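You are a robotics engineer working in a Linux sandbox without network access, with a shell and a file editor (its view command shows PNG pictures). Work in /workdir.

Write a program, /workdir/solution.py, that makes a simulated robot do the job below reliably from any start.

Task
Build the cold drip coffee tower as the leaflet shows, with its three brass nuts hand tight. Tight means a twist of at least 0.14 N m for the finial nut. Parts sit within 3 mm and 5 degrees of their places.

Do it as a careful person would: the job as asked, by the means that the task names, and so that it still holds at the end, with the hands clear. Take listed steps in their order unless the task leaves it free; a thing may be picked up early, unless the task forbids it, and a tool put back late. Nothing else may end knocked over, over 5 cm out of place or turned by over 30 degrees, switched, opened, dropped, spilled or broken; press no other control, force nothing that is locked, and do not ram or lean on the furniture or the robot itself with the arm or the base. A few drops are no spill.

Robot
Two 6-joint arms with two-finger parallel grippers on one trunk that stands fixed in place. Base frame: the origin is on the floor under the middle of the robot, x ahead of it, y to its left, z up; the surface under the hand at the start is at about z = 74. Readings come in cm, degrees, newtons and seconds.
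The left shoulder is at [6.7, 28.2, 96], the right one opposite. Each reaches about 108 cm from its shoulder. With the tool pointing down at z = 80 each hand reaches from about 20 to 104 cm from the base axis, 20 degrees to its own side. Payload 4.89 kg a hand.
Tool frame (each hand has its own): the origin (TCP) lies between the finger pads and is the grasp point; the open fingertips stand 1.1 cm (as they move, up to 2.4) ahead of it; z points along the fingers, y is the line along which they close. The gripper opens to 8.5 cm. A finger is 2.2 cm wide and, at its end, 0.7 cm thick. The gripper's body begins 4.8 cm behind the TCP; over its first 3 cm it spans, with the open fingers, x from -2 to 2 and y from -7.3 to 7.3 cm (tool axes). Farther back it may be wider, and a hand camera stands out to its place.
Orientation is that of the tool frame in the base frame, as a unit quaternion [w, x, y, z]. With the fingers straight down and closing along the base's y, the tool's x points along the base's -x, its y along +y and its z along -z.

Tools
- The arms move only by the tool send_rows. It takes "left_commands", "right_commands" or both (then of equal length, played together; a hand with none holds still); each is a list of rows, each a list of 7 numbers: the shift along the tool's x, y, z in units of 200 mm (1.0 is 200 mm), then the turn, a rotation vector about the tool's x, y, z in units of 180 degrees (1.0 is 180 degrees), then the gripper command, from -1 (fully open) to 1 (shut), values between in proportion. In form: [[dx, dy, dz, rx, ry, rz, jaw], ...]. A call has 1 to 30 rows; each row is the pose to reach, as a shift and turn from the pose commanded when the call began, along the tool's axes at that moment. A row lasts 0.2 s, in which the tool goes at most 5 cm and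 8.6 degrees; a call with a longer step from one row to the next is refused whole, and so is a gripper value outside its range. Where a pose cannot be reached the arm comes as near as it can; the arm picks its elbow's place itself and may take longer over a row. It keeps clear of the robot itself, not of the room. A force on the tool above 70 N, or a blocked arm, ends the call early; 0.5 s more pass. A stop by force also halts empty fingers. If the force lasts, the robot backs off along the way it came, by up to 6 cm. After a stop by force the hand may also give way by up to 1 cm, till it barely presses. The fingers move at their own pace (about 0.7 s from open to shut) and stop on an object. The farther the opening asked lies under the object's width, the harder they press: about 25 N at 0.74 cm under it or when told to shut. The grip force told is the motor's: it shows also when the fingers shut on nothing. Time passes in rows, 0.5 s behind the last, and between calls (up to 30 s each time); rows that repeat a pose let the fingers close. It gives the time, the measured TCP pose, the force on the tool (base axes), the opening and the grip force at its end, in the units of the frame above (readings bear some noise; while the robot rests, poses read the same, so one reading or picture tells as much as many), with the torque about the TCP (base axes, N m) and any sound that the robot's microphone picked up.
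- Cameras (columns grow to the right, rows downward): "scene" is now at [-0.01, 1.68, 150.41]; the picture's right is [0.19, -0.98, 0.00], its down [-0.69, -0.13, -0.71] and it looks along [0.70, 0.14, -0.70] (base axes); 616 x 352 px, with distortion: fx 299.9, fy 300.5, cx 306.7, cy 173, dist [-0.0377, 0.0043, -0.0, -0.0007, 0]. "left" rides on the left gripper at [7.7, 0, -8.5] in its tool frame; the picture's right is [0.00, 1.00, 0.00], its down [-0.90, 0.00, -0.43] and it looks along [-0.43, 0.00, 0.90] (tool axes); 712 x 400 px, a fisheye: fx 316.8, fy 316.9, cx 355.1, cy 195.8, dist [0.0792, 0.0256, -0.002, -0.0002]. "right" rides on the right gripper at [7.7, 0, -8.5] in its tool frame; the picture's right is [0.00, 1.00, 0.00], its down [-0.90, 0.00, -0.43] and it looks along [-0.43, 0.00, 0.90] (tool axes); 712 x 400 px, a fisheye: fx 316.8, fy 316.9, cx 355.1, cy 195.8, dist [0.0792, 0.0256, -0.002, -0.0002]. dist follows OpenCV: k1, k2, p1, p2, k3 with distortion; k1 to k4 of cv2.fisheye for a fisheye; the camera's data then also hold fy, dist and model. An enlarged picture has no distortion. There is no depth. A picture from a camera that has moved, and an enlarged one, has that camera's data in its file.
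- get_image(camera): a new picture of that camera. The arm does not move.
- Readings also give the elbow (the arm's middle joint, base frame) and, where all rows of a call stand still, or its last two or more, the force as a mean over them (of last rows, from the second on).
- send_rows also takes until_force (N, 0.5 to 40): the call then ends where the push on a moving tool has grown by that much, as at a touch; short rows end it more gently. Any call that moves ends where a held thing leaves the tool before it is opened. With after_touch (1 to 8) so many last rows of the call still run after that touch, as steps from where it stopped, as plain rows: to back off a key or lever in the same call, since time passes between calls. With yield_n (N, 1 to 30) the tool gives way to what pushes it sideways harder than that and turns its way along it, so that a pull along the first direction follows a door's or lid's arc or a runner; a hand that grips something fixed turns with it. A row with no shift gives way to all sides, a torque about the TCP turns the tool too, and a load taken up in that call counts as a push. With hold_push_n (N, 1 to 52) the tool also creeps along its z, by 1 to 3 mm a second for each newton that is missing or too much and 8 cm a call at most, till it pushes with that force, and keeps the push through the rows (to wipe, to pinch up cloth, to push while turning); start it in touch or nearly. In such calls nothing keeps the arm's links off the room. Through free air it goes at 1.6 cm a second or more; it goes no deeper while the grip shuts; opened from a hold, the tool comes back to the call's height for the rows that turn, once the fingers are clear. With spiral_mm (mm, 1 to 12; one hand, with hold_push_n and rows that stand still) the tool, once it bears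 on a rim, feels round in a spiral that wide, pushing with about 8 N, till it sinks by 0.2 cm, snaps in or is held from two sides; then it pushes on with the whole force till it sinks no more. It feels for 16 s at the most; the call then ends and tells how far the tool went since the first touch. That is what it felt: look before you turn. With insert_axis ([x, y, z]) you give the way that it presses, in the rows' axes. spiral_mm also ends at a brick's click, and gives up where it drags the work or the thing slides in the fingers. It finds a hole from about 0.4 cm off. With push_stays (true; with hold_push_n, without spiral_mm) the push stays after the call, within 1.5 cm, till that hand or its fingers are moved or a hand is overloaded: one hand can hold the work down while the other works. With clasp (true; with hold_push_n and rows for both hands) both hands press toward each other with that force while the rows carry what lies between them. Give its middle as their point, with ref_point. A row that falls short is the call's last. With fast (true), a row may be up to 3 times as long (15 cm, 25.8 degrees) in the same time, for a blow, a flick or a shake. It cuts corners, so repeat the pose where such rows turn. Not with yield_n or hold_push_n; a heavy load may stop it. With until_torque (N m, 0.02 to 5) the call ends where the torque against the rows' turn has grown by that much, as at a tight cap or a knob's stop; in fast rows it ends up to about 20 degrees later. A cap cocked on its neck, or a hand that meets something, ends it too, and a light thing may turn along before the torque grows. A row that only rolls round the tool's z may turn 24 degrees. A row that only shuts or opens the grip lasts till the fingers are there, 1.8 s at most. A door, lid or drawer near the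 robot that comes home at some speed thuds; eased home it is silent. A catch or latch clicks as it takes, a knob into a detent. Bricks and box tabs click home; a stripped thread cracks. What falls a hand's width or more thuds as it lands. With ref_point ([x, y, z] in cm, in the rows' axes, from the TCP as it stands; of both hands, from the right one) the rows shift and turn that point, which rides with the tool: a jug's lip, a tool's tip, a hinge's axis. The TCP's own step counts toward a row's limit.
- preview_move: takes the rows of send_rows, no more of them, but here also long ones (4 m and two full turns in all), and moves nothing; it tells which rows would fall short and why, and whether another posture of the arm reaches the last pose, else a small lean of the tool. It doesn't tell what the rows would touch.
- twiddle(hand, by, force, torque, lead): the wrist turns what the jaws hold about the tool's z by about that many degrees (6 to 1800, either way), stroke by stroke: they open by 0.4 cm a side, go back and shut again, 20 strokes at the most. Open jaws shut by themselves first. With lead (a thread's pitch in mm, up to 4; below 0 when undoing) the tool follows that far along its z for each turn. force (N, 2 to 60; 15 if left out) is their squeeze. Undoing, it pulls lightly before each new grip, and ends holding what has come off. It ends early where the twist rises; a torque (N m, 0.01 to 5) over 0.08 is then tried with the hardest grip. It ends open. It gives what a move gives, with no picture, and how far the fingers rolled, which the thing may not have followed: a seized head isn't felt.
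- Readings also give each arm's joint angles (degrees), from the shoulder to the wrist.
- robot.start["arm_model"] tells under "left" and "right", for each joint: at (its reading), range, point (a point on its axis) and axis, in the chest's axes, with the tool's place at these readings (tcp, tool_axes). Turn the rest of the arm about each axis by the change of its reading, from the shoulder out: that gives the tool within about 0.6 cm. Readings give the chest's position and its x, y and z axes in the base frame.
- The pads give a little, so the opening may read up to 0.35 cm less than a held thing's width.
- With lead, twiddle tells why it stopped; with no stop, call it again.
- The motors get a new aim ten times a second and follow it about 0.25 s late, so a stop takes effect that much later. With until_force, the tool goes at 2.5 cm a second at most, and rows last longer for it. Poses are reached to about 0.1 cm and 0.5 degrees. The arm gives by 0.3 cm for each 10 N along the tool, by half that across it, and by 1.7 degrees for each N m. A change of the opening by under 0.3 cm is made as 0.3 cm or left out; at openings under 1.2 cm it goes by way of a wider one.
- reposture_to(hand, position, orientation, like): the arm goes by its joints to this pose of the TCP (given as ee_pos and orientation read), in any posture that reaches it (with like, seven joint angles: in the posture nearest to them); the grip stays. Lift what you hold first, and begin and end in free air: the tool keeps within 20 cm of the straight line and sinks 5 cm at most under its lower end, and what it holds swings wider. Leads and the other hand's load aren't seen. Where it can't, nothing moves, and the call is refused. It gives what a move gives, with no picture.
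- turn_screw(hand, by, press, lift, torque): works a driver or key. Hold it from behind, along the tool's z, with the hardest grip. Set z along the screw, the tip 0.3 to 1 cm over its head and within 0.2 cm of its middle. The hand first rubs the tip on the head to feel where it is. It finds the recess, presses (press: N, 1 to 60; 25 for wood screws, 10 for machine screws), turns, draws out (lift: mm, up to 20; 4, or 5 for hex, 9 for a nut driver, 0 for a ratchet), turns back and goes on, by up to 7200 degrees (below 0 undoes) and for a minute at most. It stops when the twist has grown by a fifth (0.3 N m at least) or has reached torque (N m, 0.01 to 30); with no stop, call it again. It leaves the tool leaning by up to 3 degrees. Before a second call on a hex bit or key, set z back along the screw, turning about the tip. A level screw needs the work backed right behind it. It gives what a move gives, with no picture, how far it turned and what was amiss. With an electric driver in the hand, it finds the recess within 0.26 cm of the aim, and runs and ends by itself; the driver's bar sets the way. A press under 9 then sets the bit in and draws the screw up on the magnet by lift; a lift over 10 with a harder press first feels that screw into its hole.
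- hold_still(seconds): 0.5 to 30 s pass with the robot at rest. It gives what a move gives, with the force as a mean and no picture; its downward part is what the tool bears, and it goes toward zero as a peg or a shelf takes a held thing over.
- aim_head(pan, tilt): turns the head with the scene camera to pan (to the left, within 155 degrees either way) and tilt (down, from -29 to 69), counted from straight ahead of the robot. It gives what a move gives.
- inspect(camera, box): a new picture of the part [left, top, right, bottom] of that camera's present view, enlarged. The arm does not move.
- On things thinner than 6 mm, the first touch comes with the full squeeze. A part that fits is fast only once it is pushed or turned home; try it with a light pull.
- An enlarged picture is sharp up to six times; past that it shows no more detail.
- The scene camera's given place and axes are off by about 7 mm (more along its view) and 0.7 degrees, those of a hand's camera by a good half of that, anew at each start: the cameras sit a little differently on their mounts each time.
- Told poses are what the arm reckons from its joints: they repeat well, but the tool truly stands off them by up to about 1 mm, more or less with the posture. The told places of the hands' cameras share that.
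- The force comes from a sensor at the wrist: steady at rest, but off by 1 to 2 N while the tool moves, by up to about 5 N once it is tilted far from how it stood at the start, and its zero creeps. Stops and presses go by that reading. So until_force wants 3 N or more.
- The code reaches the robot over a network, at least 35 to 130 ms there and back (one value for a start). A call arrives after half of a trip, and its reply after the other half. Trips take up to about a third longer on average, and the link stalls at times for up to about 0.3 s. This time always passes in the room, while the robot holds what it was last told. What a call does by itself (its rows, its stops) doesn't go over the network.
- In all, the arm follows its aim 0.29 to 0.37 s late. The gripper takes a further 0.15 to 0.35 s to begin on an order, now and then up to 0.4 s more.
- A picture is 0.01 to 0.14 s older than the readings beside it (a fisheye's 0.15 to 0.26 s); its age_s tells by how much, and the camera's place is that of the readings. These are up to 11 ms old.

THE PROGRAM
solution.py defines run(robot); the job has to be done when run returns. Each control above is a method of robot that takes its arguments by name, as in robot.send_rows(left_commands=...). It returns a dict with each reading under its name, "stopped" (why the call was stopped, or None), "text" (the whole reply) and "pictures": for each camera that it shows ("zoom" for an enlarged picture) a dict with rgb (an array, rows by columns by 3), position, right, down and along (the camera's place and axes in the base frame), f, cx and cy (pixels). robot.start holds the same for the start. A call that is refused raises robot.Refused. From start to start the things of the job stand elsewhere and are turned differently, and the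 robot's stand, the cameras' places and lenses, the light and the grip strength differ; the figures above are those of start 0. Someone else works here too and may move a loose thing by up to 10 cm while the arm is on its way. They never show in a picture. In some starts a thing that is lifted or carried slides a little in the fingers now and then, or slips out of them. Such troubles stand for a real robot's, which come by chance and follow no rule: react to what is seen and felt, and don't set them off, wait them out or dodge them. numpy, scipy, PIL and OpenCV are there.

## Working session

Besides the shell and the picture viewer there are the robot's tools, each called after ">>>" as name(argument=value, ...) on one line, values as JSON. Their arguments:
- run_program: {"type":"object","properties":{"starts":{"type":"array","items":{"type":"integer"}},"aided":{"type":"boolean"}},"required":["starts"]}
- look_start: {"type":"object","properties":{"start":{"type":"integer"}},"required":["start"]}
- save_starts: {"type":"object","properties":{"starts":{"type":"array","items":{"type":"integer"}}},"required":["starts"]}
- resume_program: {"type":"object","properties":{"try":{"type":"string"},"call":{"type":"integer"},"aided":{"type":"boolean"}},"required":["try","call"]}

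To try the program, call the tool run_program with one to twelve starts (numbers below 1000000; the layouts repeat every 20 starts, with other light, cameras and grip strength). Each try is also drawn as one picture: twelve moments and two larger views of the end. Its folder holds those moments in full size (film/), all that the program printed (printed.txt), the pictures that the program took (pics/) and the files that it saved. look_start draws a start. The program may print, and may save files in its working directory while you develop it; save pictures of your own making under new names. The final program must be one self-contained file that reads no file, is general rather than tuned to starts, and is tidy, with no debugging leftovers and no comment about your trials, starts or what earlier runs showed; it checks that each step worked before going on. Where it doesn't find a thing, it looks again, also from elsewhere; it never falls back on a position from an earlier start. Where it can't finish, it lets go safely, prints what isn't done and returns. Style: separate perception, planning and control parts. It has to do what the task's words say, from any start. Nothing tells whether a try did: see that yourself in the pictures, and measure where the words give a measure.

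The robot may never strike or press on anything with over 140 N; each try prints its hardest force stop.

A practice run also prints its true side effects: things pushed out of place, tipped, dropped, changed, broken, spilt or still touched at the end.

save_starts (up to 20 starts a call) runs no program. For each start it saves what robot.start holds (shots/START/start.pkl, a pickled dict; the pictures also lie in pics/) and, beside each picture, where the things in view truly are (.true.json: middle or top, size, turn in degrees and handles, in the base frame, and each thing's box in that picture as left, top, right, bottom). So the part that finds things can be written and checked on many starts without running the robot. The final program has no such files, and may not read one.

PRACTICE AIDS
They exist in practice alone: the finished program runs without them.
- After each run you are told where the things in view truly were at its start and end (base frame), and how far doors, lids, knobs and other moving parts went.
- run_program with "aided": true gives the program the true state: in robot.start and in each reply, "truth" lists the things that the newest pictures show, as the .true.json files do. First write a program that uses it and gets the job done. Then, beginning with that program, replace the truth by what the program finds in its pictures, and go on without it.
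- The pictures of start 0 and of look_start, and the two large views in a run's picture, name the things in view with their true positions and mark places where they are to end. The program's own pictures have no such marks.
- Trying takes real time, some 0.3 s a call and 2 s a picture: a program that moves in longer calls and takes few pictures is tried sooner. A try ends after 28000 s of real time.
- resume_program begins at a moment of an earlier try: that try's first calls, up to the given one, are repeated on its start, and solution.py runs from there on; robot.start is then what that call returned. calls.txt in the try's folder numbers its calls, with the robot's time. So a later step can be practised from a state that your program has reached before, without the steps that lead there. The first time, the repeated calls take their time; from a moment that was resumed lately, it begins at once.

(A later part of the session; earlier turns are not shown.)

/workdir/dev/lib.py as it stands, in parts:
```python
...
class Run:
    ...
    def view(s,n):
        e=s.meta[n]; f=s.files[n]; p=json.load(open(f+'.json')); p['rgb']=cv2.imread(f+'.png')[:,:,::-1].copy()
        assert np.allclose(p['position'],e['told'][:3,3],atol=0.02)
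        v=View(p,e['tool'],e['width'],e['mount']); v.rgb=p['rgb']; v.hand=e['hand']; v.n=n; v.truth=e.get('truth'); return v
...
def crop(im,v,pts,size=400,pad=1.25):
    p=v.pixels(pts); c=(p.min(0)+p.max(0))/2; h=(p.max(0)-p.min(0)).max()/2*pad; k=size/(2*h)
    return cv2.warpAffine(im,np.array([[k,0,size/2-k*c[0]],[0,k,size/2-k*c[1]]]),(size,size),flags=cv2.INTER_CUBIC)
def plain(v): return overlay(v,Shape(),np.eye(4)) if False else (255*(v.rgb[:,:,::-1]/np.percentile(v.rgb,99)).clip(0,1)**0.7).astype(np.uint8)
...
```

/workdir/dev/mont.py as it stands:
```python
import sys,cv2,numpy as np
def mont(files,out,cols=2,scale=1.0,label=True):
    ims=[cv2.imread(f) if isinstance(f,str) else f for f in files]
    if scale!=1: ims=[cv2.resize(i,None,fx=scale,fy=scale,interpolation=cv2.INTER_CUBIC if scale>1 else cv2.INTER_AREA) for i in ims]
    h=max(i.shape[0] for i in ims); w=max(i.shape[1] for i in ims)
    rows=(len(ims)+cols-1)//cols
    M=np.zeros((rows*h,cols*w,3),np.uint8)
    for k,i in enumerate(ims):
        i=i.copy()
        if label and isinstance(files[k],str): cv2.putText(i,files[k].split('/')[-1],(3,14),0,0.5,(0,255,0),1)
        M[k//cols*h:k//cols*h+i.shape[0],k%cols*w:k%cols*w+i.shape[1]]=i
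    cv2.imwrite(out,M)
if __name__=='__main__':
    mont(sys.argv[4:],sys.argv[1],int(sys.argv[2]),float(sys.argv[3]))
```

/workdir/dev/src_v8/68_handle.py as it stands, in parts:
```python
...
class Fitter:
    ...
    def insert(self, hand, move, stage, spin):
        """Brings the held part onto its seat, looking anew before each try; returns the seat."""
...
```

```bash
cd /workdir; cat dev/src/30_find.py | sed -n 1,296p
```

```text
LARGE_STOCK = ("foot", "full rack", "shelf", "shelf")
SMALL_STOCK = ("carafe", "funnel", "filter holder", "filter disc", "barrel", "spreader", "nut", "nut", "nut",
               "valve", "water glass", "lid")
REST_HEIGHT = 1.4
WORK_AREA = (np.array([52.0, -62.0]), np.array([124.0, 84.0]))
LEAST_SCORE = 0.13


def pose_grid(xs, ys, z=0.0):
    return (shifts(0, xs)[:, None] @ shifts(1, ys)) @ shift(z=z)


def in_batches(function, poses, size=1500):
    return np.concatenate([function(poses[k:k + size]) for k in range(0, len(poses), size)])


def summits(scores, width, least):
    """Where a map is highest within so many cells."""
    return (scores >= cv2.dilate(scores, np.ones((width, width)))) & (scores > least)


def alike(poses, pose, distance=1.8, angle=26):
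    near = np.linalg.norm(place_of(poses) - place_of(pose), axis=-1) < distance
    return near & ((poses[..., :3, :3] * pose[:3, :3]).sum((-2, -1)) > 1 + 2 * math.cos(math.radians(angle)))


def usual_rest(kind):
    """How a kind of thing stands over the table: a shelf lies on a rest."""
    return shift(z=REST_HEIGHT - 0.3 if kind == "shelf" else 0)


def rests_of(kind):
    """Every way in which a kind of thing may have come to rest on a flat top."""
    if kind == "shelf":
        return [usual_rest(kind), shift(z=0.2)]
    return [usual_rest(kind)] + [tilted(kind, tilt) for tilt in TUMBLED_TILTS.get(kind, ())]


def guesses(view, kind, rest, area):
    """The likeliest poses of a kind of thing that rests so in an area of the table, by one picture."""
    shape, overhead = SHAPES[kind], carry(inverse(rest), (45 + rest[2, 3]) * UP[None])[0]
    turned, large = Thing(kind, rest).shows_its_yaw, kind in LARGE_STOCK
    edges, faces = thinned(seen_edges(shape, overhead), 90 if turned else 48), seen_faces(shape, overhead, 20)
    grid = pose_grid(*(np.arange(low, high, 0.6 if large else 0.3) for low, high in zip(*area)), TABLE_Z)
    view = view.at_scale(5 if large else 10, np.r_[view.eye[:2], TABLE_Z])
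    worth = sample(view.clear, view.pixels(place_of(grid) + rest[2, 3] * UP)) > 0.5
    if turned and worth.any():
        colour, yaws = np.zeros(worth.shape, np.float32), np.arange(0, 360, 15 if kind in COLUMNS else 45)
        colours = in_batches(lambda poses: view.colour_match(faces, poses)[0],
                             combined(grid[worth], turns(2, yaws)) @ rest)
        colour[worth] = colours.reshape(-1, len(yaws)).max(1)
        worth &= cv2.dilate(summits(colour, 13, 0.25).astype(np.uint8), np.ones((11, 11))) > 0
    if not worth.any():
        return []
    notch = 360 if not turned else 5 if large else 3 if kind in COLUMNS else 10
    poses = combined(grid[worth], turns(2, np.arange(0, 360, notch))) @ rest
    scores = in_batches(lambda poses: view.match(edges, faces, poses)[0], poses)
    found = []
    while len(found) < (10 if turned else 6) and scores.max() > 0.07:
        best = poses[scores.argmax()]
        found.append(Thing(kind, best, scores.max()))
        scores[alike(poses, best)] = 0
    return found


def rating(view, kind, poses, count=160):
    """How well a kind of thing fits a picture at each of some near poses, and the share in view."""
    shape, eye = SHAPES[kind], carry(inverse(poses[len(poses) // 2]), view.eye[None])[0]
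    return view.match(thinned(seen_edges(shape, eye), count), seen_faces(shape, eye, count // 4), poses)


def showing(views, thing, screens):
    """The pictures that show enough of a thing."""
    points = carry(thing.pose, thinned(SHAPES[thing.kind].faces, 20)[:, :3])
    return [view for view in views if (view.shows(points) & ~hidden(points, view.eye, screens)).mean() > 0.4]


def weighed(views, guess, slack, reach=1.0):
    """The best pose within reach of a guess by pictures that show it, each allowed to be off by the slack."""
    offsets, width = either_way(reach, 0.14), 2 * round(slack / 0.14) + 1
    poses = guess.nudged(*lattice(offsets, offsets, either_way(4 * reach * guess.shows_its_yaw, 2)).T)
    scores, weights = np.zeros(len(poses)), 0.1
    for view in views:
        score, in_view = rating(view.at_scale(10, guess.middle), guess.kind, poses)
        slackened = cv2.dilate(score.reshape(len(offsets), len(offsets), -1), np.ones((width, width)))
        scores += in_view.mean() ** 2 * (0.8 * slackened.ravel() + 0.2 * score)
        weights += in_view.mean() ** 2
    return replace(guess, pose=poses[scores.argmax()], score=scores.max() / weights)


def may_lean(thing):
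    """Whether a thing's tilt is in doubt, as that of a shelf on its rest is."""
    return thing.leans or 7 < tilt_of(thing.pose) % 90 < 83 or thing.kind == "shelf" and not thing.built_in


def leaning(views, thing):
    """A thing with its height and tilt fitted too."""
    views = [view for view in views if view.shows(thing.outline()).mean() > 0.5]
    if thing.score < 0.1 or not views:
        return thing
    middle = shift(*thing.middle)

    def moved(values):
        return middle @ step(values) @ inverse(middle) @ thing.pose

    windows = np.array([0.9, 0.7, 0.5, 0.35, 0.25]) * min(1, radius_of(thing.kind) * height_of(thing.kind) / 12) ** 0.5
    values, _ = adjust(lambda values: [(view, SHAPES[thing.kind], moved(values), NO_SCREENS) for view in views],
                       [0.6, 0.6, 0.8, 6, 6, 3], windows / (1 + thing.leans))
    return weighed(views, replace(thing, pose=moved(values)), 0, 0)


def tipped(views, guess):
    """The pose near a guess, at any height and tipped any way, that fits the pictures best."""
    size = max(radius_of(guess.kind), height_of(guess.kind) / 2)
    pace, middle = 0.15 + 0.04 * size, shift(*guess.middle)
    x, y, z = lattice(*[either_way(4 * pace, pace)] * 2, pace * np.arange(-2, 9)).T
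    tips = [turn(*tip) for angle in np.arange(1, 5) * min(10, 50 / size) for tip in ring(angle, 0, 12)]
    found, points = [], Thing(guess.kind, np.eye(4)).outline()
    for tip in combined(np.array([np.eye(4)] + tips), turns(2, either_way(5 * guess.shows_its_yaw, 5))):
        poses = shifts(0, x) @ shifts(1, y) @ shifts(2, z) @ middle @ tip @ inverse(middle) @ guess.pose
        poses = poses[carry(poses, points)[..., 2].min(1) > TABLE_Z - pace]
        scores = sum(rating(view.at_scale(2 / pace, guess.middle), guess.kind, poses, 60)[0] for view in views)
        found.append(Thing(guess.kind, poses[scores.argmax()], scores.max() / len(views), leans=True))
    return best_first(leaning(views, thing) for thing in best_first(found)[:3])[0]


def look_alikes(rack):
    """The poses that a full rack is easily taken for: one seat along, or the other way round."""
    poses = combined(rack.pose[None], shifts(0, np.array([-5.2, 0, 5.2])), turns(2, np.array([0, 180])))
    return [replace(rack, pose=pose) for pose in poses]


def sightings(views, kind, rest, area=WORK_AREA, slack=0.14, screens=NO_SCREENS, allowed=lambda guess: True):
    """Every place in an area where a kind of thing may rest in this way; best first."""
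    def judged(guess):
        some = showing(views, guess, screens)
        return leaning(some, weighed(some, guess, 0.5)) if may_lean(guess) else weighed(some, guess, slack)

    kept = []
    for guess in best_first(guess for view in views for guess in guesses(view, kind, rest, area)):
        if len(kept) < 16 and not any(alike(guess.pose, other.pose) for other in kept) and allowed(guess):
            kept.append(guess)
    found = best_first(map(judged, kept))
    if kind == "full rack":
        found = best_first(judged(guess) for rack in found[:3] for guess in look_alikes(rack))
    return [thing for thing in found if thing.score > LEAST_SCORE and allowed(thing)]


def screens_of(things):
    """The triangles with which things hide what is behind them."""
    return np.concatenate([NO_SCREENS] + [carry(thing.pose, SHAPES[thing.kind].triangles) for thing in things])


def has_room(thing, known):
    """Whether a thing would be borne by something, and be clear of the known things."""
    under, points = place_of(thing.footing)[None], np.r_[thing.outline(), [thing.middle]]
    borne = under[0, 2] < TABLE_Z + 1.7 or any(other.gaps(under)[0] < 0.5 for other in known)
    return borne and all(min(other.gaps(points).min(), thing.gaps(other.middle[None])[0]) > -0.6 for other in known)


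def is_propped(thing, known, table):
    """Whether a tipped thing is over the table and has something to lean on."""
    points = thing.outline(300)
    gaps = [table.gaps(points).min()] + [other.gaps(points).min() for other in known]
    return points[:, 2].min() > TABLE_Z - 0.25 and min(gaps) < 0.5


def is_known(thing, known):
    """Whether a sighting is that of another thing."""
    return any(other.gaps(thing.middle[None])[0] < -0.3 for other in known)


def best_first(things):
    return sorted(things, key=lambda thing: -thing.score)


def overlap(first, second):
    """Whether two things would have to stand in one another."""
    return min(first.gaps(second.outline(), level=True).min(), second.gaps(first.outline(), level=True).min(),
               first.gaps(second.middle[None], level=True)[0]) < -0.8


def large_things(views, slack=0.14):
    """The foot, the rack and the shelves, as far as the pictures show them."""
    found = []
    for kind in dict.fromkeys(LARGE_STOCK):
        for thing in sightings(views, kind, usual_rest(kind), slack=slack):
            wanted = sum(other.kind == kind for other in found) < LARGE_STOCK.count(kind)
            if wanted and not any(overlap(thing, other) for other in found):
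                found.append(thing)
    return found


def small_things(views, known):
    """Shares out the likely places among the round parts, clear of the known things."""
    places, kinds = [], SMALL_STOCK
    for thing in best_first(thing for kind in set(kinds) for thing in sightings(views, kind, usual_rest(kind))):
        if not any(overlap(thing, other) for other in known):
            place = next((place for place in places if overlap(next(iter(place.values())), thing)), None)
            if place is None:
                places.append({thing.kind: thing})
            else:
                place.setdefault(thing.kind, thing)
    scores = np.array([[place[kind].score if kind in place else 0 for place in places] for kind in kinds])
    return [places[j][kinds[i]] for i, j in zip(*linear_sum_assignment(-scores)) if scores[i, j]]


def strayed(views, kind, known, table, area, perches):
    """Where in an area a thing that was moved or has fallen may be; best first.

    It may rest on the table, on a flat top or near one of some perches, and it may lean on something.
    """
    floors, screens, found = [(0.0, area)], screens_of(known), []
    for other in known:
        corners = other.outline()[:, :2]
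        low, high = np.maximum(corners.min(0), area[0]), np.minimum(corners.max(0), area[1])
        if other.kind in FLAT_TOPS and (low < high).all():
            floors.append((other.pose[2, 3] + FLAT_TOPS[other.kind] - TABLE_Z, (low, high)))
    for (height, floor), rest in itertools.product(floors, rests_of(kind)):
        found += sightings(views, kind, shift(z=height) @ rest, floor, screens=screens,
                           allowed=lambda guess: has_room(guess, known))
    for perch in perches:
        floor = perch[:2, 3] - 0.8 * radius_of(kind), perch[:2, 3] + 0.8 * radius_of(kind)
        found += sightings(views, kind, shift(z=perch[2, 3] - TABLE_Z), floor, screens=screens)
    found = [thing for thing in found if not is_known(thing, known) and showing(views, thing, screens)]
    for guess in best_first(found)[:4]:
        thing = tipped(showing(views, guess, screens), guess)
        if is_propped(thing, known, table) and not is_known(thing, known):
            found.append(replace(thing, score=0.87 * thing.score))
    return best_first(found)


def parts_of(thing):
    """The rack and the columns of a full rack; any other thing is its own only part."""
    if thing.kind != "full rack":
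        return [thing]
    return [Thing("rack", thing.pose)] + [Thing(kind, thing.pose @ seat) for kind, seat in RACK_SEATS]


class TableMap:
    """Where the table top is, and where low clutter such as the shelves' rests lies on it."""

    CELL = 0.4

    def __init__(self, views, things):
        self.points = place_of(pose_grid(*(np.arange(a, b, self.CELL) for a, b in zip(*WORK_AREA)), TABLE_Z))
        plain, wooden, other = sum(self.votes(view, things) for view in views)
        bare = cv2.morphologyEx((plain > wooden + other).astype(np.uint8), cv2.MORPH_OPEN, np.ones((5, 5)))
        _, labels, stats, _ = cv2.connectedComponentsWithStats(bare)
        wide = np.isin(labels, 1 + np.flatnonzero(stats[1:, cv2.CC_STAT_AREA] > 1500))
        self.top = cv2.fillConvexPoly(np.zeros_like(bare), cv2.convexHull(cv2.findNonZero(wide.astype(np.uint8))), 1)
        self.inside = self.distances(self.top == 0)
        self.clutter = cv2.morphologyEx(((wooden > plain) & (self.inside > 0.8)).astype(np.uint8),
                                        cv2.MORPH_OPEN, np.ones((2, 2))) > 0
        self.from_clutter = self.distances(self.clutter)

    def votes(self, view, things):
        open_view = view.clear.copy()
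        for thing in things:
            hull = cv2.convexHull(view.pixels(thing.outline(300)).astype(np.int32))
            cv2.fillConvexPoly(open_view, hull, 0)
            cv2.polylines(open_view, [hull], True, 0, round(view.scale_at(place_of(thing.pose))))
        pixels = view.pixels(self.points)
        light, red, blue = np.moveaxis(sample(view.tones, pixels), -1, 0)
        plain, wooden = (light > -0.7) & (np.abs(red) < 0.07) & (np.abs(blue) < 0.1), red - blue > 0.25
        return np.array([plain, wooden, ~plain & ~wooden]) * (sample(open_view, pixels) > 0.5).astype(int)

    def distances(self, cells):
        return np.minimum(cv2.distanceTransform((~cells).astype(np.uint8), cv2.DIST_L2, 5), 999) * self.CELL

    def add_clutter(self, thing, known=()):
        """Counts a thing's place as taken by what it hid, except round the known things that were under it."""
        taken = thing.gaps(self.points, level=True) < -0.5
        for other in known:
            if other is not thing and overlap(thing, other):
                taken &= other.gaps(self.points, level=True) > 3
        self.clutter |= taken
        self.from_clutter = self.distances(self.clutter)

    def revise(self, views, things, found):
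        """Brings the clutter up to date round a thing that was found; a place is bare if one picture shows it so."""
        plain, wooden = (sum(self.votes(view, masked)[row] for view in views)
                         for row, masked in enumerate((things, things + [found])))
        stood_on = (found.gaps(self.points, level=True) < 0) & (found.footing[2, 3] < TABLE_Z + 0.1 and not found.leans)
        self.clutter = (self.clutter | (wooden > 1)) & (plain == 0) & ~stood_on
        self.from_clutter = self.distances(self.clutter)

    def gaps(self, points):
        """How far points are from the clutter."""
        return np.hypot(self.read(self.from_clutter, points), np.maximum(points[..., 2] - TABLE_Z - REST_HEIGHT, 0))

    def read(self, values, points):
        cells = np.rint((points[..., :2] - WORK_AREA[0]) / self.CELL).astype(int)
        return values[np.clip(cells[..., 0], 0, len(values) - 1), np.clip(cells[..., 1], 0, values.shape[1] - 1)]
```

```bash
cd /workdir; cat > /tmp/v69.py <<'E'
import sys; sys.path.insert(0,'/workdir/dev')
from lib import *
R=Run(42,69)
ims=[]
pts=np.array([79.7,-9.5,77.4])+9*np.array([[1,1,.5],[-1,-1,-.5],[1,-1,.5],[-1,1,-.5]])
for n in (390,394,397,409,413,416):
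    v=R.view(n); ims.append(crop(plain(v),v,pts,420,1.0))
cv2.imwrite('/tmp/a.png',np.vstack([np.hstack(ims[:3]),np.hstack(ims[3:])]))
E
python /tmp/v69.py; grep -v "feel#\|peck\|proud\|grip\|carry\|held" runs/042_start67/debug.txt | grep -n "" | sed -n '/slipped/,$p' | cut -c1-240 | head -90
```

```text
88:!! Setback: the studded column slipped out of the fingers
89:   search studded column from [ 78.   -20.68  91.5 ]
90:   strayed studded column [312, 316, 319] cpu=85 ['at [ 72.64 -18.84  75.  ] tilt 90 score 0.31', 'at [ 72.23 -19.17  75.21] tilt 93~ score 0.25', 'at [ 74.42 -20.36  75.  ] tilt 90 score 0.21']
91:   see#323 studded column at [ 77.11 -22.99  75.  ] moved [-0.07  0.07  0.  ] rot [ 0.   -0.    0.15] score 0.55
92:[323 t=896 cpu=85] PARK studded column right pitch 38 from [ 77.11 -22.99  75.  ] to [ 68.8 -23.6  74. ]
93:   see#325 studded column at [ 77.16 -22.87  75.  ] moved [0.05 0.13 0.  ] rot [ 0.   -0.    0.72] score 0.38
94:!! Setback: the studded column isn't where it should be
95:   search studded column from [ 77.11 -22.99  75.  ]
96:   strayed studded column [329, 333, 337] cpu=103 ['at [ 72.51 -18.75  75.  ] tilt 90 score 0.28', 'at [ 72.55 -18.79  75.39] tilt 97~ score 0.26', 'at [ 72.54 -18.8   75.38] tilt 97~ score 0.26']
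97:   see#341 studded column at [ 77.11 -22.96  75.  ] moved [0.06 0.02 0.  ] rot [ 0.   -0.    0.17] score 0.57
98:[341 t=960 cpu=104] PARK studded column right pitch 38 from [ 77.11 -22.96  75.  ] to [ 68.8 -23.6  74. ]
99:   see#343 studded column at [ 77.05 -22.95  75.  ] moved [-0.06  0.01  0.  ] rot [-0.   -0.   -0.03] score 0.45
100:!! Setback: the studded column isn't where it should be
101:   search studded column from [ 77.11 -22.96  75.  ]
102:   strayed studded column [347, 351, 355] cpu=122 ['at [ 72.51 -18.86  75.  ] tilt 90 score 0.27', 'at [ 72.54 -18.82  75.34] tilt 97~ score 0.24', 'at [ 72.62 -18.74  75.46] tilt 97~ score 0.24']
103:   see#359 studded column at [ 77.1  -22.97  75.  ] moved [0.13 0.2  0.  ] rot [-0.   -0.    1.24] score 0.50
104:[359 t=1024 cpu=122] PARK studded column right pitch 38 from [ 77.1  -22.97  75.  ] to [ 68.8 -23.6  74. ]
105:   see#361 studded column at [ 77.03 -22.96  75.  ] moved [-0.08  0.02  0.  ] rot [ 0.   -0.   -0.25] score 0.42
106:!! Setback: the studded column isn't where it should be
107:   search studded column from [ 77.1  -22.97  75.  ]
108:   strayed studded column [365, 369, 373] cpu=140 ['at [ 72.5  -18.87  75.  ] tilt 90 score 0.27', 'at [ 72.54 -18.82  75.35] tilt 97~ score 0.26', 'at [ 72.62 -18.73  75.48] tilt 97~ score 0.25']
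109:   see#377 studded column at [ 77.11 -22.96  75.  ] moved [0.15 0.22 0.  ] rot [ 0.   -0.    1.11] score 0.58
110:[377 t=1088 cpu=142] PARK studded column right pitch 25 from [ 77.11 -22.96  75.  ] to [ 68.8 -17.4  75. ]
111:   TEXT 378 right hand out of reach, approached as far as the arm can: row 9 (row 9: the arm would meet the robot's body; short by 0.6 cm and 2.0 degrees)
112:   follow#378 miss [ 8.87 -1.33 -2.15 -1.08 -7.63  0.66]
113:   see#379 studded column at [ 77.09 -23.02  75.  ] moved [-0.02 -0.06  0.  ] rot [-0.    0.    0.21] score 0.57
114:!! Setback: the fingers didn't get hold of the studded column
115:   search studded column from [ 77.09 -23.02  75.  ]
116:   strayed studded column [388, 392, 396] cpu=162 ['at [ 72.49 -18.78  75.  ] tilt 90 score 0.28', 'at [ 72.54 -18.83  75.31] tilt 97~ score 0.25', 'at [ 72.54 -18.83  75.32] tilt 97~ score 0.25']
117:   see#400 studded column at [ 77.1  -22.99  75.  ] moved [0.08 0.01 0.  ] rot [ 0.  -0.   0.1] score 0.59
118:[400 t=1166 cpu=163] PARK studded column right pitch -45 from [ 77.1  -22.99  75.  ] to [ 68.8 -17.4  75. ]
119:   see#403 studded column at [ 77.44 -23.09  75.  ] moved [ 0.34 -0.1   0.  ] rot [-0.    0.    1.15] score 0.32
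120:!! Setback: the studded column isn't where it should be
121:   search studded column from [ 77.1  -22.99  75.  ]
122:   strayed studded column [406, 410, 414] cpu=184 ['at [ 72.5  -18.75  75.  ] tilt 90 score 0.28', 'at [ 72.64 -18.71  75.51] tilt 97~ score 0.25', 'at [ 74.4  -20.49  75.  ] tilt 90 score 0.25']
123:   see#418 studded column at [ 77.08 -22.97  75.  ] moved [0.04 0.01 0.  ] rot [-0.   -0.    0.25] score 0.52
124:[418 t=1234 cpu=184] PARK studded column right pitch 38 from [ 77.08 -22.97  75.  ] to [ 68.8 -23.6  74. ]
125:   see#420 studded column at [ 77.16 -22.85  75.  ] moved [0.08 0.12 0.  ] rot [ 0.   -0.    0.78] score 0.39
126:!! Setback: the studded column isn't where it should be
127:   search studded column from [ 77.08 -22.97  75.  ]
128:   strayed studded column [424, 428, 432] cpu=203 ['at [ 72.48 -18.73  75.  ] tilt 90 score 0.29', 'at [ 74.38 -20.47  75.  ] tilt 90 score 0.25', 'at [ 72.56 -18.81  75.35] tilt 97~ score 0.25']
129:   see#436 studded column at [ 77.08 -22.95  75.  ] moved [0.06 0.   0.  ] rot [-0.  -0.   0.3] score 0.46
130:   see#440 studded column at [ 76.87 -23.22  75.  ] moved [-0.14 -0.27 -0.  ] rot [-0.   -0.   -1.54] score 0.44
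131:   see#443 studded column at [ 69.66 -16.12  75.  ] moved [-0.12  0.19  0.  ] rot [ 0.   0.  -0.8] score 0.49
132:[443 t=1316 cpu=205] PARK studded column right pitch 0 from [ 77.37 -19.08  75.  ] to [ 68.8 -26.   74. ]
133:   see#445 studded column at [ 77.38 -19.13  75.  ] moved [ 0.01 -0.05  0.  ] rot [0.   0.   2.44] score 0.88
134:   see#458 studded column at [ 68.76 -25.98  74.  ] moved [-0.04  0.02  0.  ] rot [-0.    0.   -0.08] score 0.85
135:[458 t=1353 cpu=207] PARK studded column right pitch -45 from [ 69.66 -16.12  75.  ] to [ 89.4 -33.2  75. ]
136:   see#461 studded column at [ 69.83 -16.18  75.  ] moved [ 0.17 -0.06 -0.  ] rot [-0.    0.    2.84] score 0.24
137:!! Setback: the studded column isn't where it should be
138:   search studded column from [ 69.66 -16.12  75.  ]
139:   strayed studded column [465, 469, 472] cpu=228 ['at [ 72.66 -18.76  75.58] tilt 97~ score 0.43', 'at [ 72.66 -18.76  75.58] tilt 97~ score 0.43', 'at [ 72.34 -18.56  75.  ] tilt 90 score 0.39']
140:   see#475 studded column at [ 77.19 -22.84  76.49] moved [-0.03  0.05  0.13] rot [ 0.53 -1.07 -0.07] score 0.89
141:[475 t=1416 cpu=228] PARK studded column left pitch -45 from [ 77.19 -22.84  76.49] to [ 68.8 -18.8  74. ]
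142:   see#479 studded column at [ 77.19 -22.94  76.47] moved [ 0.   -0.1  -0.02] rot [ 0.31 -0.   -0.1 ] score 0.91
143:   see#493 studded column at [ 68.84 -18.86  74.  ] moved [ 0.04 -0.06 -0.  ] rot [ 0.   -0.    0.13] score 0.89
144:[493 t=1467 cpu=230] FIT studded column right pitch 0 from [ 76.65 -13.93  75.  ] to [68.83  3.49 89.  ]
145:   see#497 studded column at [ 76.66 -13.97  75.  ] moved [ 0.02 -0.04  0.  ] rot [-0.    0.    0.94] score 0.84
146:   see#503 shelf* at [73.62  7.55 87.8 ] moved [ 0.05 -0.01  0.  ] rot [-0.   -0.   -0.08] score 0.79
147:   see#510 studded column* at [68.88  3.61 89.  ] moved [0.01 0.12 0.  ] rot [-0.    0.    0.52] score 0.84
148:[510 t=1518 cpu=232] FIT studded column left pitch 0 from [ 68.84 -18.86  74.  ] to [72.47 13.69 89.  ]
149:   see#514 studded column at [ 68.88 -18.87  74.  ] moved [ 0.04 -0.01  0.  ] rot [ 0.    0.   -0.78] score 0.88
150:   see#521 shelf* at [73.55  7.48 87.8 ] moved [-0.07 -0.07  0.  ] rot [-0.   -0.   -0.18] score 0.97
151:   see#528 studded column* at [72.36 13.6  89.  ] moved [-0.06 -0.02  0.  ] rot [-0.   -0.   -0.04] score 0.86
152:[528 t=1571 cpu=233] FIT studded column left pitch 15 from [ 68.76 -25.98  74.  ] to [79.44  5.38 89.  ]
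153:   see#530 studded column at [ 68.76 -26.05  74.  ] moved [ 0.   -0.07  0.  ] rot [-0.    0.   -0.44] score 0.84
154:   see#537 shelf* at [73.51  7.55 87.8 ] moved [-0.04  0.07  0.  ] rot [-0.   -0.    0.05] score 1.00
155:   see#544 studded column* at [79.5  5.4 89. ] moved [ 0.1  -0.05  0.  ] rot [ 0.    0.   -0.24] score 0.87
156:[544 t=1612 cpu=233] FIT shelf left pitch 0 from [95.09 38.82 75.4 ] to [73.51  7.55 99.  ]
157:   see#546 shelf* at [73.52  7.53 87.8 ] moved [ 0.01 -0.02  0.  ] rot [ 0.    0.   -0.25] score 0.89
158:   see#549 shelf at [95.03 38.87 75.46] moved [-0.06  0.06  0.05] rot [ 0.38 -0.11  0.07] score 0.94
159:   see#563 shelf at [73.58  7.53 99.05] moved [ 0.06 -0.01  0.05] rot [ 0.07  0.12 -0.13] score 0.89
160:[563 t=1667 cpu=237] FIT nut left pitch -15 from [70.32 26.74 74.  ] to [ 72.49  13.68 100.77]
161:   see#566 nut at [70.27 26.7  74.  ] moved [-0.05 -0.04  0.  ] rot [-0.  0. -0.] score 0.95
162:   see#572 shelf* at [73.58  7.43 99.  ] moved [-0.  -0.1  0. ] rot [-0.   -0.    0.11] score 0.74
163:   see#579 nut* at [ 72.48  13.57 100.77] moved [ 0. -0.  0.] rot [0. 0. 0.] score 0.78
164:[579 t=1707] TIGHTEN [ 72.48  13.57 100.77]
165:   see#581 nut* at [ 72.42  13.63 100.77] moved [-0.05  0.05  0.  ] rot [ 0.  0. -0.] score 0.88
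166:   stroke#588 259 False at [ 72.36  13.72 103.29] F [-0.2  0.  10.2] T [0.12 0.08 0.05]
167:   stroke#594 518 False at [ 72.44  13.69 103.24] F [0.6 0.6 9.8] T [0.2  0.25 0.03]
168:   stroke#600 776 False at [ 72.39  13.64 103.3 ] F [0.4 0.  9.7] T [0.17 0.23 0.03]
169:   stroke#606 1035 False at [ 72.41  13.69 103.31] F [0.8 0.1 9.6] T [0.07 0.29 0.03]
170:   stroke#612 1294 False at [ 72.39  13.7  103.37] F [ 0.2 -0.9  9.9] T [0.25 0.13 0.05]
171:   stroke#618 1553 False at [ 72.43  13.66 103.37] F [-0.2  0.5  7.9] T [0.22 0.16 0.05]
172:   stroke#624 1812 False at [ 72.43  13.61 103.38] F [ 0.  -0.3  9.4] T [0.17 0.1  0.04]
173:   stroke#630 2071 False at [ 72.4   13.7  103.25] F [ 0.9 -0.3  9.6] T [0.28 0.09 0.06]
174:   STOP 636 send_rows stopped in row 19 (left hand): the torque grew by the amount asked; the commanded pose is now the measured one
175:   stroke#636 2164 True at [ 72.4   13.68 103.3 ] F [-0.9 -0.5  3. ] T [ 0.1  -0.02 -0.03]
176:   STOP 641 twiddle the twist at the wrist rose to the torque asked for
177:   TEXT 641 fingers rolled: 14.0 | strokes: 2
```

View /tmp/a.png

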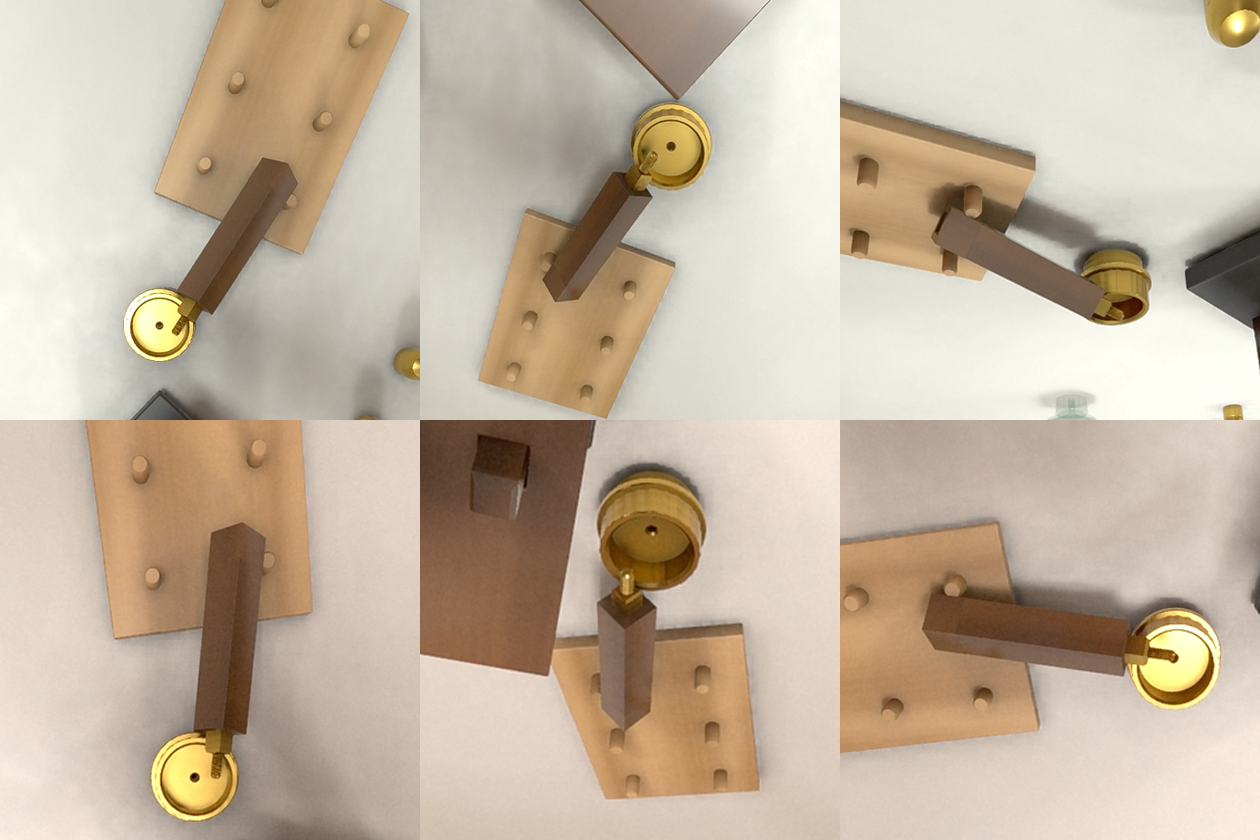

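```bash
cd /workdir; cat dev/src/20_camera.py dev/src/35_measure.py
```

```text
# ======================================================================================
# Perception
# ======================================================================================

# A tone is log green, log red over green and log blue over green, each less that of the table.
# Each material has its mean tone, and its spreads in lightness, in saturation and in hue.
TONES = {
    TABLE: ((-0.04, 0.003, -0.002), (0.18, 0.03, 0.02)),
    BLACK: ((-1.3, 0.0, 0.035), (0.7, 0.06, 0.05)),
    WALNUT: ((-1.0, 0.22, -0.13), (0.7, 0.17, 0.05)),
    BEECH: ((-0.45, 0.21, -0.3), (0.4, 0.17, 0.05)),
    BRASS: ((-0.5, 0.25, -0.85), (0.9, 0.5, 0.1)),
    AMBER: ((-0.72, 0.3, -0.27), (0.28, 0.2, 0.05)),
    GLASS: ((-0.27, -0.055, -0.015), (0.22, 0.036, 0.03)),
    STEEL: ((-0.25, 0.01, -0.012), (0.4, 0.04, 0.025)),
    CHINA: ((0.05, 0.012, -0.018), (0.12, 0.02, 0.015)),
}
NO_SCREENS = np.zeros((0, 3, 3))


def hidden(points, eye, triangles):
    """Which of the points lie behind a triangle, seen from the eye."""
    corners = np.swapaxes(triangles - eye, 1, 2)
    corners = corners[np.abs(np.linalg.det(corners)) > 1e-5]
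    if not len(corners) or not len(points):
        return np.zeros(len(points), bool)
    solve = np.linalg.inv(corners).astype(np.float32)
    rays = (points - eye).astype(np.float32)
    a, b, c = (rays @ solve[:, k].T for k in range(3))
    reach = np.linalg.norm(rays, axis=1, keepdims=True)
    return ((a >= 0) & (b >= 0) & (c >= 0) & (a + b + c > reach / (reach - 0.07))).any(1)


def seen_edges(shape, eye, screens=NO_SCREENS):
    """The edge rows that show from the eye: outlines and sharp edges that nothing covers."""
    edges = shape.edges
    view = eye - edges[:, :3]
    first, second = (edges[:, 6:9] * view).sum(1) > 0, (edges[:, 9:12] * view).sum(1) > 0
    edges = edges[(first != second) | (first & (edges[:, 12] > 0))]
    return edges[~hidden(edges[:, :3], eye, np.r_[shape.triangles, screens])]


def seen_faces(shape, eye, count):
    """So many face rows that show from the eye, spread evenly over the picture of the shape."""
    faces = shape.faces
    areas = faces[:, 7] * np.maximum((faces[:, 3:6] * unit(eye - faces[:, :3])).sum(1), 0)
    areas[areas > 0] *= ~hidden(faces[areas > 0, :3], eye, shape.triangles)
    areas *= np.where(faces[:, 6] == BRASS, 3, 1)
    return faces[np.searchsorted(np.cumsum(areas), (np.arange(count) + 0.5) / count * areas.sum())]


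def sample(image, pixels):
    return cv2.remap(image, pixels.astype(np.float32), None, cv2.INTER_LINEAR)


def camera_pose(picture):
    pose = shift(*picture["position"])
    pose[:3, :3] = np.column_stack([picture[axis] for axis in ("right", "down", "along")])
    return pose


class View:
    """An enlarged picture from a hand camera, with the tool's pose when it was taken."""

    def __init__(self, picture, tool, opening, mount=np.eye(4)):
        rgb = np.asarray(picture["rgb"], np.float32)
        self.size = rgb.shape[1::-1]
        self.smooth = cv2.GaussianBlur(rgb, (0, 0), 1.1)
        self.focal, self.centre = picture["f"], np.array([picture["cx"], picture["cy"]], float)
        self.told, self.tool = camera_pose(picture), tool
        self.remount(mount)
        self.clear = self.past_fingers(opening)

    def reduced(self, factor):
        """The same view with so many times fewer pixels a side."""
        small = copy.copy(self)
        small.__dict__ = {key: value for key, value in vars(self).items() if key not in ("tones", "likeness", "ridges")}
        small.smaller, small.size = {}, tuple(round(side / factor) for side in self.size)
        scale = small.size[0] / self.size[0]
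        small.smooth = cv2.GaussianBlur(cv2.resize(self.smooth, small.size, interpolation=cv2.INTER_AREA), (0, 0), 0.8)
        small.clear = cv2.resize(self.clear, small.size, interpolation=cv2.INTER_AREA)
        small.focal, small.centre = self.focal * scale, (self.centre + 0.5) * scale - 0.5
        small.tones = cv2.resize(self.tones, small.size, interpolation=cv2.INTER_AREA)
        return small

    def scale_at(self, point):
        """Pixels for each cm at a point."""
        return self.focal / np.linalg.norm(point - self.eye)

    def at_scale(self, scale, point):
        factor = round(2 * self.scale_at(point) / scale) / 2
        if factor > 1 and factor not in self.smaller:
            self.smaller[factor] = self.reduced(factor)
        return self.smaller.get(factor, self)

    def remount(self, mount):
        """Allows for the camera sitting off its told place by this pose, in the tool's frame."""
        self.pose = self.tool @ mount @ inverse(self.tool) @ self.told
        self.eye = place_of(self.pose)
        self.smaller = {}

    def pixels(self, points):
        local = (points - self.eye) @ self.pose[:3, :3]
        return local[..., :2] / np.maximum(local[..., 2:], 1e-3) * self.focal + self.centre

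    def past_fingers(self, opening):
        """A map that is 1 where the fingers leave the picture free."""
        clear = np.zeros(self.size[::-1], np.uint8)
        clear[3:-3, 3:-3] = 1
        pad, tip = opening / 2, finger_reach(opening)
        for side in (-1, 1):
            corners = [(x, side * y, z) for x in (-1.25, 1.25) for y, z in (
                (pad - 0.08, tip + 0.1), (pad + 1.3, tip + 0.1), (pad - 0.08, -3), (pad + 3.3, -3))]
            outline = self.pixels(carry(self.tool, np.array(corners))).astype(np.int32)
            cv2.fillConvexPoly(clear, cv2.convexHull(outline), 0)
        return clear.astype(np.float32)

    def shows(self, points):
        return sample(self.clear, self.pixels(points)[None])[0] > 0.5 if len(points) else np.zeros(0, bool)

    @cached_property
    def tones(self):
        logs = np.log(self.smooth + 4)
        tones = np.dstack([logs[..., 1], logs[..., 0] - logs[..., 1], logs[..., 2] - logs[..., 1]])
        small = cv2.resize(tones, None, fx=1 / 8, fy=1 / 8, interpolation=cv2.INTER_AREA)
        table = np.median(small[small[..., 0] >= np.percentile(small[..., 0], 75)], axis=0)
        for _ in range(2):
            plain = ((small - table)[..., 0] > -0.35) & (np.abs(small - table)[..., 1:].max(-1) < 0.05)
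            sums = cv2.GaussianBlur(np.dstack([small * plain[..., None], plain]), (0, 0), 7)
            table = (sums[..., :3] + 0.01 * table) / (sums[..., 3:] + 0.01)
        return tones - cv2.resize(table, self.size)

    @cached_property
    def likeness(self):
        """For each material, a map from 0 to 255 of how much each pixel looks like it."""
        maps = {}
        for material, (mean, spreads) in TONES.items():
            a, b = unit(np.array(mean[1:]))
            axes = np.array([[1, 0, 0], [0, a, b], [0, -b, a]]) / np.array(spreads)[:, None]
            misses = cv2.transform(self.tones, np.c_[axes, -axes @ mean])
            fit = self.clear / (1 + cv2.transform(misses * misses, np.ones((1, 3))) ** 2)
            maps[material] = cv2.convertScaleAbs(fit, alpha=255)
        return maps

    @cached_property
    def ridges(self):
        """A map of the edges, each as the cosine and sine of twice its normal's angle."""
        logs = np.log(self.smooth + 20)
        dx, dy = cv2.Sobel(logs, -1, 1, 0, scale=1 / 8), cv2.Sobel(logs, -1, 0, 1, scale=1 / 8)
        double = np.dstack([(dx * dx - dy * dy).mean(2), (2 * dx * dy).mean(2)])
        strength = np.sqrt(np.linalg.norm(double, axis=2, keepdims=True))
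        around = cv2.GaussianBlur(strength, (0, 0), 2.5)[..., None]
        crest = np.clip(1.6 * (strength - 0.7 * around) / (around + 0.009), 0, 1)
        ridges = double / (strength ** 2 + 1e-9) * crest * self.clear[..., None]
        return 1.3 * cv2.GaussianBlur(ridges, (0, 0), 1.0)

    def traced(self, points, poses):
        """The pixels of a shape's points at each of a stack of poses."""
        cameras = (inverse(self.pose) @ poses)[:, :3].astype(np.float32)
        local = cameras.reshape(-1, 4) @ np.c_[points, np.ones(len(points))].T.astype(np.float32)
        x, y, z = np.moveaxis(local.reshape(len(poses), 3, -1), 1, 0)
        scale = np.float32(self.focal) / np.maximum(z, 1e-3)
        return np.stack([x * scale + float(self.centre[0]), y * scale + float(self.centre[1])], -1)

    def colour_match(self, faces, poses):
        """How well the faces' materials fit the picture at each pose, and the share of them in view."""
        pixels = self.traced(faces[:, :3], poses)
        fit = sum(sample(self.likeness[material], pixels[:, faces[:, 6] == material]).sum(1)
                  for material in np.unique(faces[:, 6])) / (255 * len(faces))
        in_view = sample(self.clear, pixels).mean(1)
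        return fit / np.maximum(in_view, 0.5), in_view

    def edge_match(self, edges, poses):
        """How well the edges fit the picture at each pose."""
        pixels = self.traced(edges[:, :3], poses)
        dx, dy = np.moveaxis(self.traced(edges[:, :3] + 0.05 * edges[:, 3:6], poses) - pixels, -1, 0)
        ridge = sample(self.ridges, pixels)
        along = (ridge[..., 0] * (dy * dy - dx * dx) - ridge[..., 1] * 2 * dx * dy) / (dx * dx + dy * dy + 1e-9)
        return np.maximum(along.mean(1), 0) / np.maximum(sample(self.clear, pixels).mean(1), 0.5)

    def match(self, edges, faces, poses):
        """How well edges and faces together fit the picture at each pose, and the share in view."""
        colour, in_view = self.colour_match(faces, poses)
        return self.edge_match(edges, poses) * (0.15 + colour), in_view

    def normals(self, points, directions):
        along = unit(self.pixels(points + 0.01 * directions) - self.pixels(points))
        return np.c_[-along[:, 1], along[:, 0]]

    def nearest_edges(self, pixels, normals, window):
        """For each pixel, the way along its normal to the likeliest edge, or NaN if none shows."""
        offsets = np.arange(-window - 2, window + 3)
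        along = np.c_[normals[:, 1], -normals[:, 0]]
        lines = []
        for side in (-2.0, 0.0, 2.0):
            grid = (pixels + side * along)[:, None] + offsets[:, None] * normals[:, None]
            lines.append(cv2.remap(self.smooth, grid.astype(np.float32), None, cv2.INTER_LINEAR,
                                   borderMode=cv2.BORDER_REPLICATE))
        profile = sum(lines) / 3
        slope = np.linalg.norm(profile[:, 2:] - profile[:, :-2], axis=2) / 2
        sideways = np.linalg.norm(lines[2] - lines[0], axis=2)[:, 2:-2] / 4
        before, here, after = slope[:, :-2], slope[:, 1:-1], slope[:, 2:]
        peaks = (here >= before) & (here > after) & (here > 1.2) & (here > 1.8 * sideways)
        merit = peaks * here / (here + 4) * np.exp(-0.5 * (offsets[2:-2] / (0.6 * window)) ** 2)
        rows, best = np.arange(len(pixels)), merit.argmax(1)
        a, b, c = before[rows, best], here[rows, best], after[rows, best]
        found = offsets[2:-2][best] + 0.5 * (a - c) / np.minimum(a - 2 * b + c, -1e-6)
        return np.where(merit[rows, best] > 0, found, np.nan)


def adjust(scene, spreads, windows, values=None, doubt=0.01):
    """Finds the values for which the edges of shapes lie on the edges in pictures.

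    scene(values) lists (view, shape, pose, screens). The spreads tell how far each value is
    expected from zero, and the doubt how far a whole picture may mislead. The windows are the
    search widths of the rounds. Returns the values and the share of the edges that were found.
    """
    spreads = np.array(spreads, float)
    values, share = np.zeros(len(spreads)) if values is None else np.array(values, float), 0.0
    for window in windows:
        matches, worths, shown = [], [], 0
        for view, shape, pose, screens in scene(values):
            back, scale = inverse(pose), view.scale_at(place_of(pose))
            edges = seen_edges(shape, carry(back, view.eye[None])[0], carry(back, screens))
            edges = edges[view.shows(carry(pose, edges[:, :3]))]
            points = carry(pose, edges[:, :3])
            pixels, normals = view.pixels(points), view.normals(points, edges[:, 3:6] @ pose[:3, :3].T)
            offsets = view.nearest_edges(pixels, normals, max(2, round(window * scale))) if len(edges) else np.zeros(0)
            good = ~np.isnan(offsets)
            matches.append((edges[good, :3], normals[good], (pixels * normals).sum(1)[good] + offsets[good], scale))
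            worths.append(np.full(good.sum(), 1 / max(len(edges), 40)))
            shown += len(edges)

        def misses(trial):
            pairs = zip(scene(trial), matches)
            return np.concatenate([((view.pixels(carry(pose, points)) * normals).sum(1) - aims) / scale
                                   for (view, _, pose, _), (points, normals, aims, scale) in pairs])

        miss = misses(values)
        if len(miss) < 8:
            return values, 0.0
        slopes = np.column_stack([(misses(values + 1e-3 * row) - miss) / 1e-3 for row in np.eye(len(values))])
        change = np.zeros(len(values))
        for _ in range(6):
            rest = miss + slopes @ change
            width = max(0.02, 1.2 * np.median(np.abs(rest)))
            weights = np.concatenate(worths) / doubt ** 2 / (1 + (rest / width) ** 2)
            normal = slopes.T @ (slopes * weights[:, None]) + np.diag(spreads ** -2)
            change = -np.linalg.solve(normal, slopes.T @ (weights * miss) + values / spreads ** 2)
        values = values + change
        share = (np.abs(miss + slopes @ change) < 0.04).sum() / max(shown, 40)
    return values, share


def edge_scores(view, kind, likely, poses, scale, screens=NO_SCREENS):
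    """How well a kind of thing's edges fit a picture at some poses near a likely one."""
    back = inverse(likely)
    edges = seen_edges(SHAPES[kind], carry(back, view.eye[None])[0], carry(back, screens))
    edges = thinned(edges[view.shows(carry(likely, edges[:, :3]))], 240)
    if len(edges) < 10:
        return np.zeros(len(poses))
    small = view.at_scale(scale, place_of(likely))
    return in_batches(lambda some: small.edge_match(edges, some), poses)


def best_nudge(view, thing, screens, reach, pace, yaws):
    """The thing, shifted on the level and turned to where its edges fit best."""
    x, y, yaw = lattice(either_way(reach, pace), either_way(reach, pace), yaws if thing.shows_its_yaw else [0]).T
    poses = thing.nudged(x, y, yaw)
    scores = edge_scores(view, thing.kind, thing.pose, poses, 1.5 / pace, screens)
    scores *= 1 - 0.15 * (x * x + y * y) / reach ** 2
    return replace(thing, pose=poses[scores.argmax()], score=scores.max())


def standing(view, thing, within, screens):
    """Where a thing that is expected within so many cm of its pose really stands."""
    seen, loose = thing, may_lean(thing)
    if within > 0.3:
        seen = best_nudge(view, seen, screens, within, 0.12, either_way(7.5, 1.5))
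    seen = best_nudge(view, seen, screens, 0.25, 0.05, either_way(1.5, 0.5))
    middle = shift(*seen.middle)

    def moved(values):
        return middle @ step(values) @ inverse(middle) @ seen.pose

    spreads = [0.2, 0.2, *((0.2, 2, 2) if loose else (0.003, 0.003, 0.003)), 2 if thing.shows_its_yaw else 0.01]
    values, share = adjust(lambda values: [(view, SHAPES[thing.kind], moved(values), screens)],
                           spreads, (0.2, 0.12) * loose + (0.08, 0.05))
    return replace(thing, pose=moved(values), score=share)


def is_seated(thing, seat):
    """Whether a thing was seen level on its seat, as far as a picture can tell."""
    return apart(thing.pose, seat) < 0.6 and abs(thing.pose - seat)[2, 3] < 0.35 and tilt_of(thing.pose) < 2


def tumbled(view, thing, screens):
    """How a small part that may have fallen any way up really rests near its pose."""
    rests = [yaw @ rest for rest in rests_of(thing.kind) for yaw in Thing(thing.kind, rest).yaws(15)]
    rough = [best_nudge(view, Thing(thing.kind, thing.footing @ rest), screens, 1.2, 0.08, [0]) for rest in rests]
    return best_first(standing(view, guess, 0.35, screens) for guess in best_first(rough)[:4])[0]


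def in_the_fingers(view, kind, grip):
    """How a part really sits in the fingers; grip is its expected pose in the tool's frame.

    It may sit a little aside or turned, it may have slid down, and a shelf may hang askew.
    """
    pads = view.tool @ shift(z=1.2)
    hold = inverse(pads) @ view.tool @ grip
    x, y, tilt, sunk = lattice(either_way(0.25, 0.05), either_way(0.15, 0.05), either_way(4, 1),
                               np.arange(-0.1, 2.0, 0.05)).T
    poses = shifts(2, -sunk) @ pads @ shifts(0, x) @ shifts(1, y) @ turns(1, tilt) @ hold
    odds = 1.5 * (x * x + y * y) + 0.012 * tilt ** 2 + 0.08 * np.minimum(sunk / 0.2, 1) ** 2
    scores = edge_scores(view, kind, view.tool @ grip, poses, 30) * np.exp(-odds)

    def refined(best, spreads, windows):
        slid = sunk[best] * (sunk[best] > 0.12)

        def moved(values):
            return shift(z=values[6] - slid) @ pads @ step(values[:6]) @ hold

        values, share = adjust(lambda values: [(view, SHAPES[kind], moved(values), NO_SCREENS)], spreads, windows,
                               [x[best], y[best], 0, 0, tilt[best], 0, slid - sunk[best]])
        return Thing(kind, moved(values), share)

    snug, loose = [0.08, 0.08, 0.01, 0.2, 0.8, 0.4, 0.05], [0.3, 0.1, 0.01, 2, 5, 2, 0.3]
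    in_place = np.argmax(scores * (sunk < 0.12))
    others = [refined(scores.argmax(), snug, (0.08, 0.05))]
    if kind == "shelf":
        others += [refined(best, loose, (0.7, 0.5, 0.3, 0.2, 0.12, 0.08, 0.05)) for best in (in_place, scores.argmax())]
    plain, other = refined(in_place, snug, (0.08, 0.05)), best_first(others)[0]
    return other if other.score > plain.score + 0.06 else plain


def camera_mount(views, foot, windows):
    """How a hand's camera sits off its told place, from its views of the foot; and the foot."""
    def mount(values):
        return shift(*CAMERA_PLACE) @ step(values[:6]) @ shift(*-CAMERA_PLACE)

    def scene(values):
        for view in views:
            view.remount(mount(values))
        return [(view, SHAPES["foot"], foot.pose @ step(values[6:]), NO_SCREENS) for view in views]

    values, share = adjust(scene, [0.4, 0.4, 0.4, 0.5, 0.5, 0.5, 1, 1, 0.03, 0.03, 0.03, 3], windows)
    return mount(values), Thing("foot", foot.pose @ step(values[6:]), share)
```

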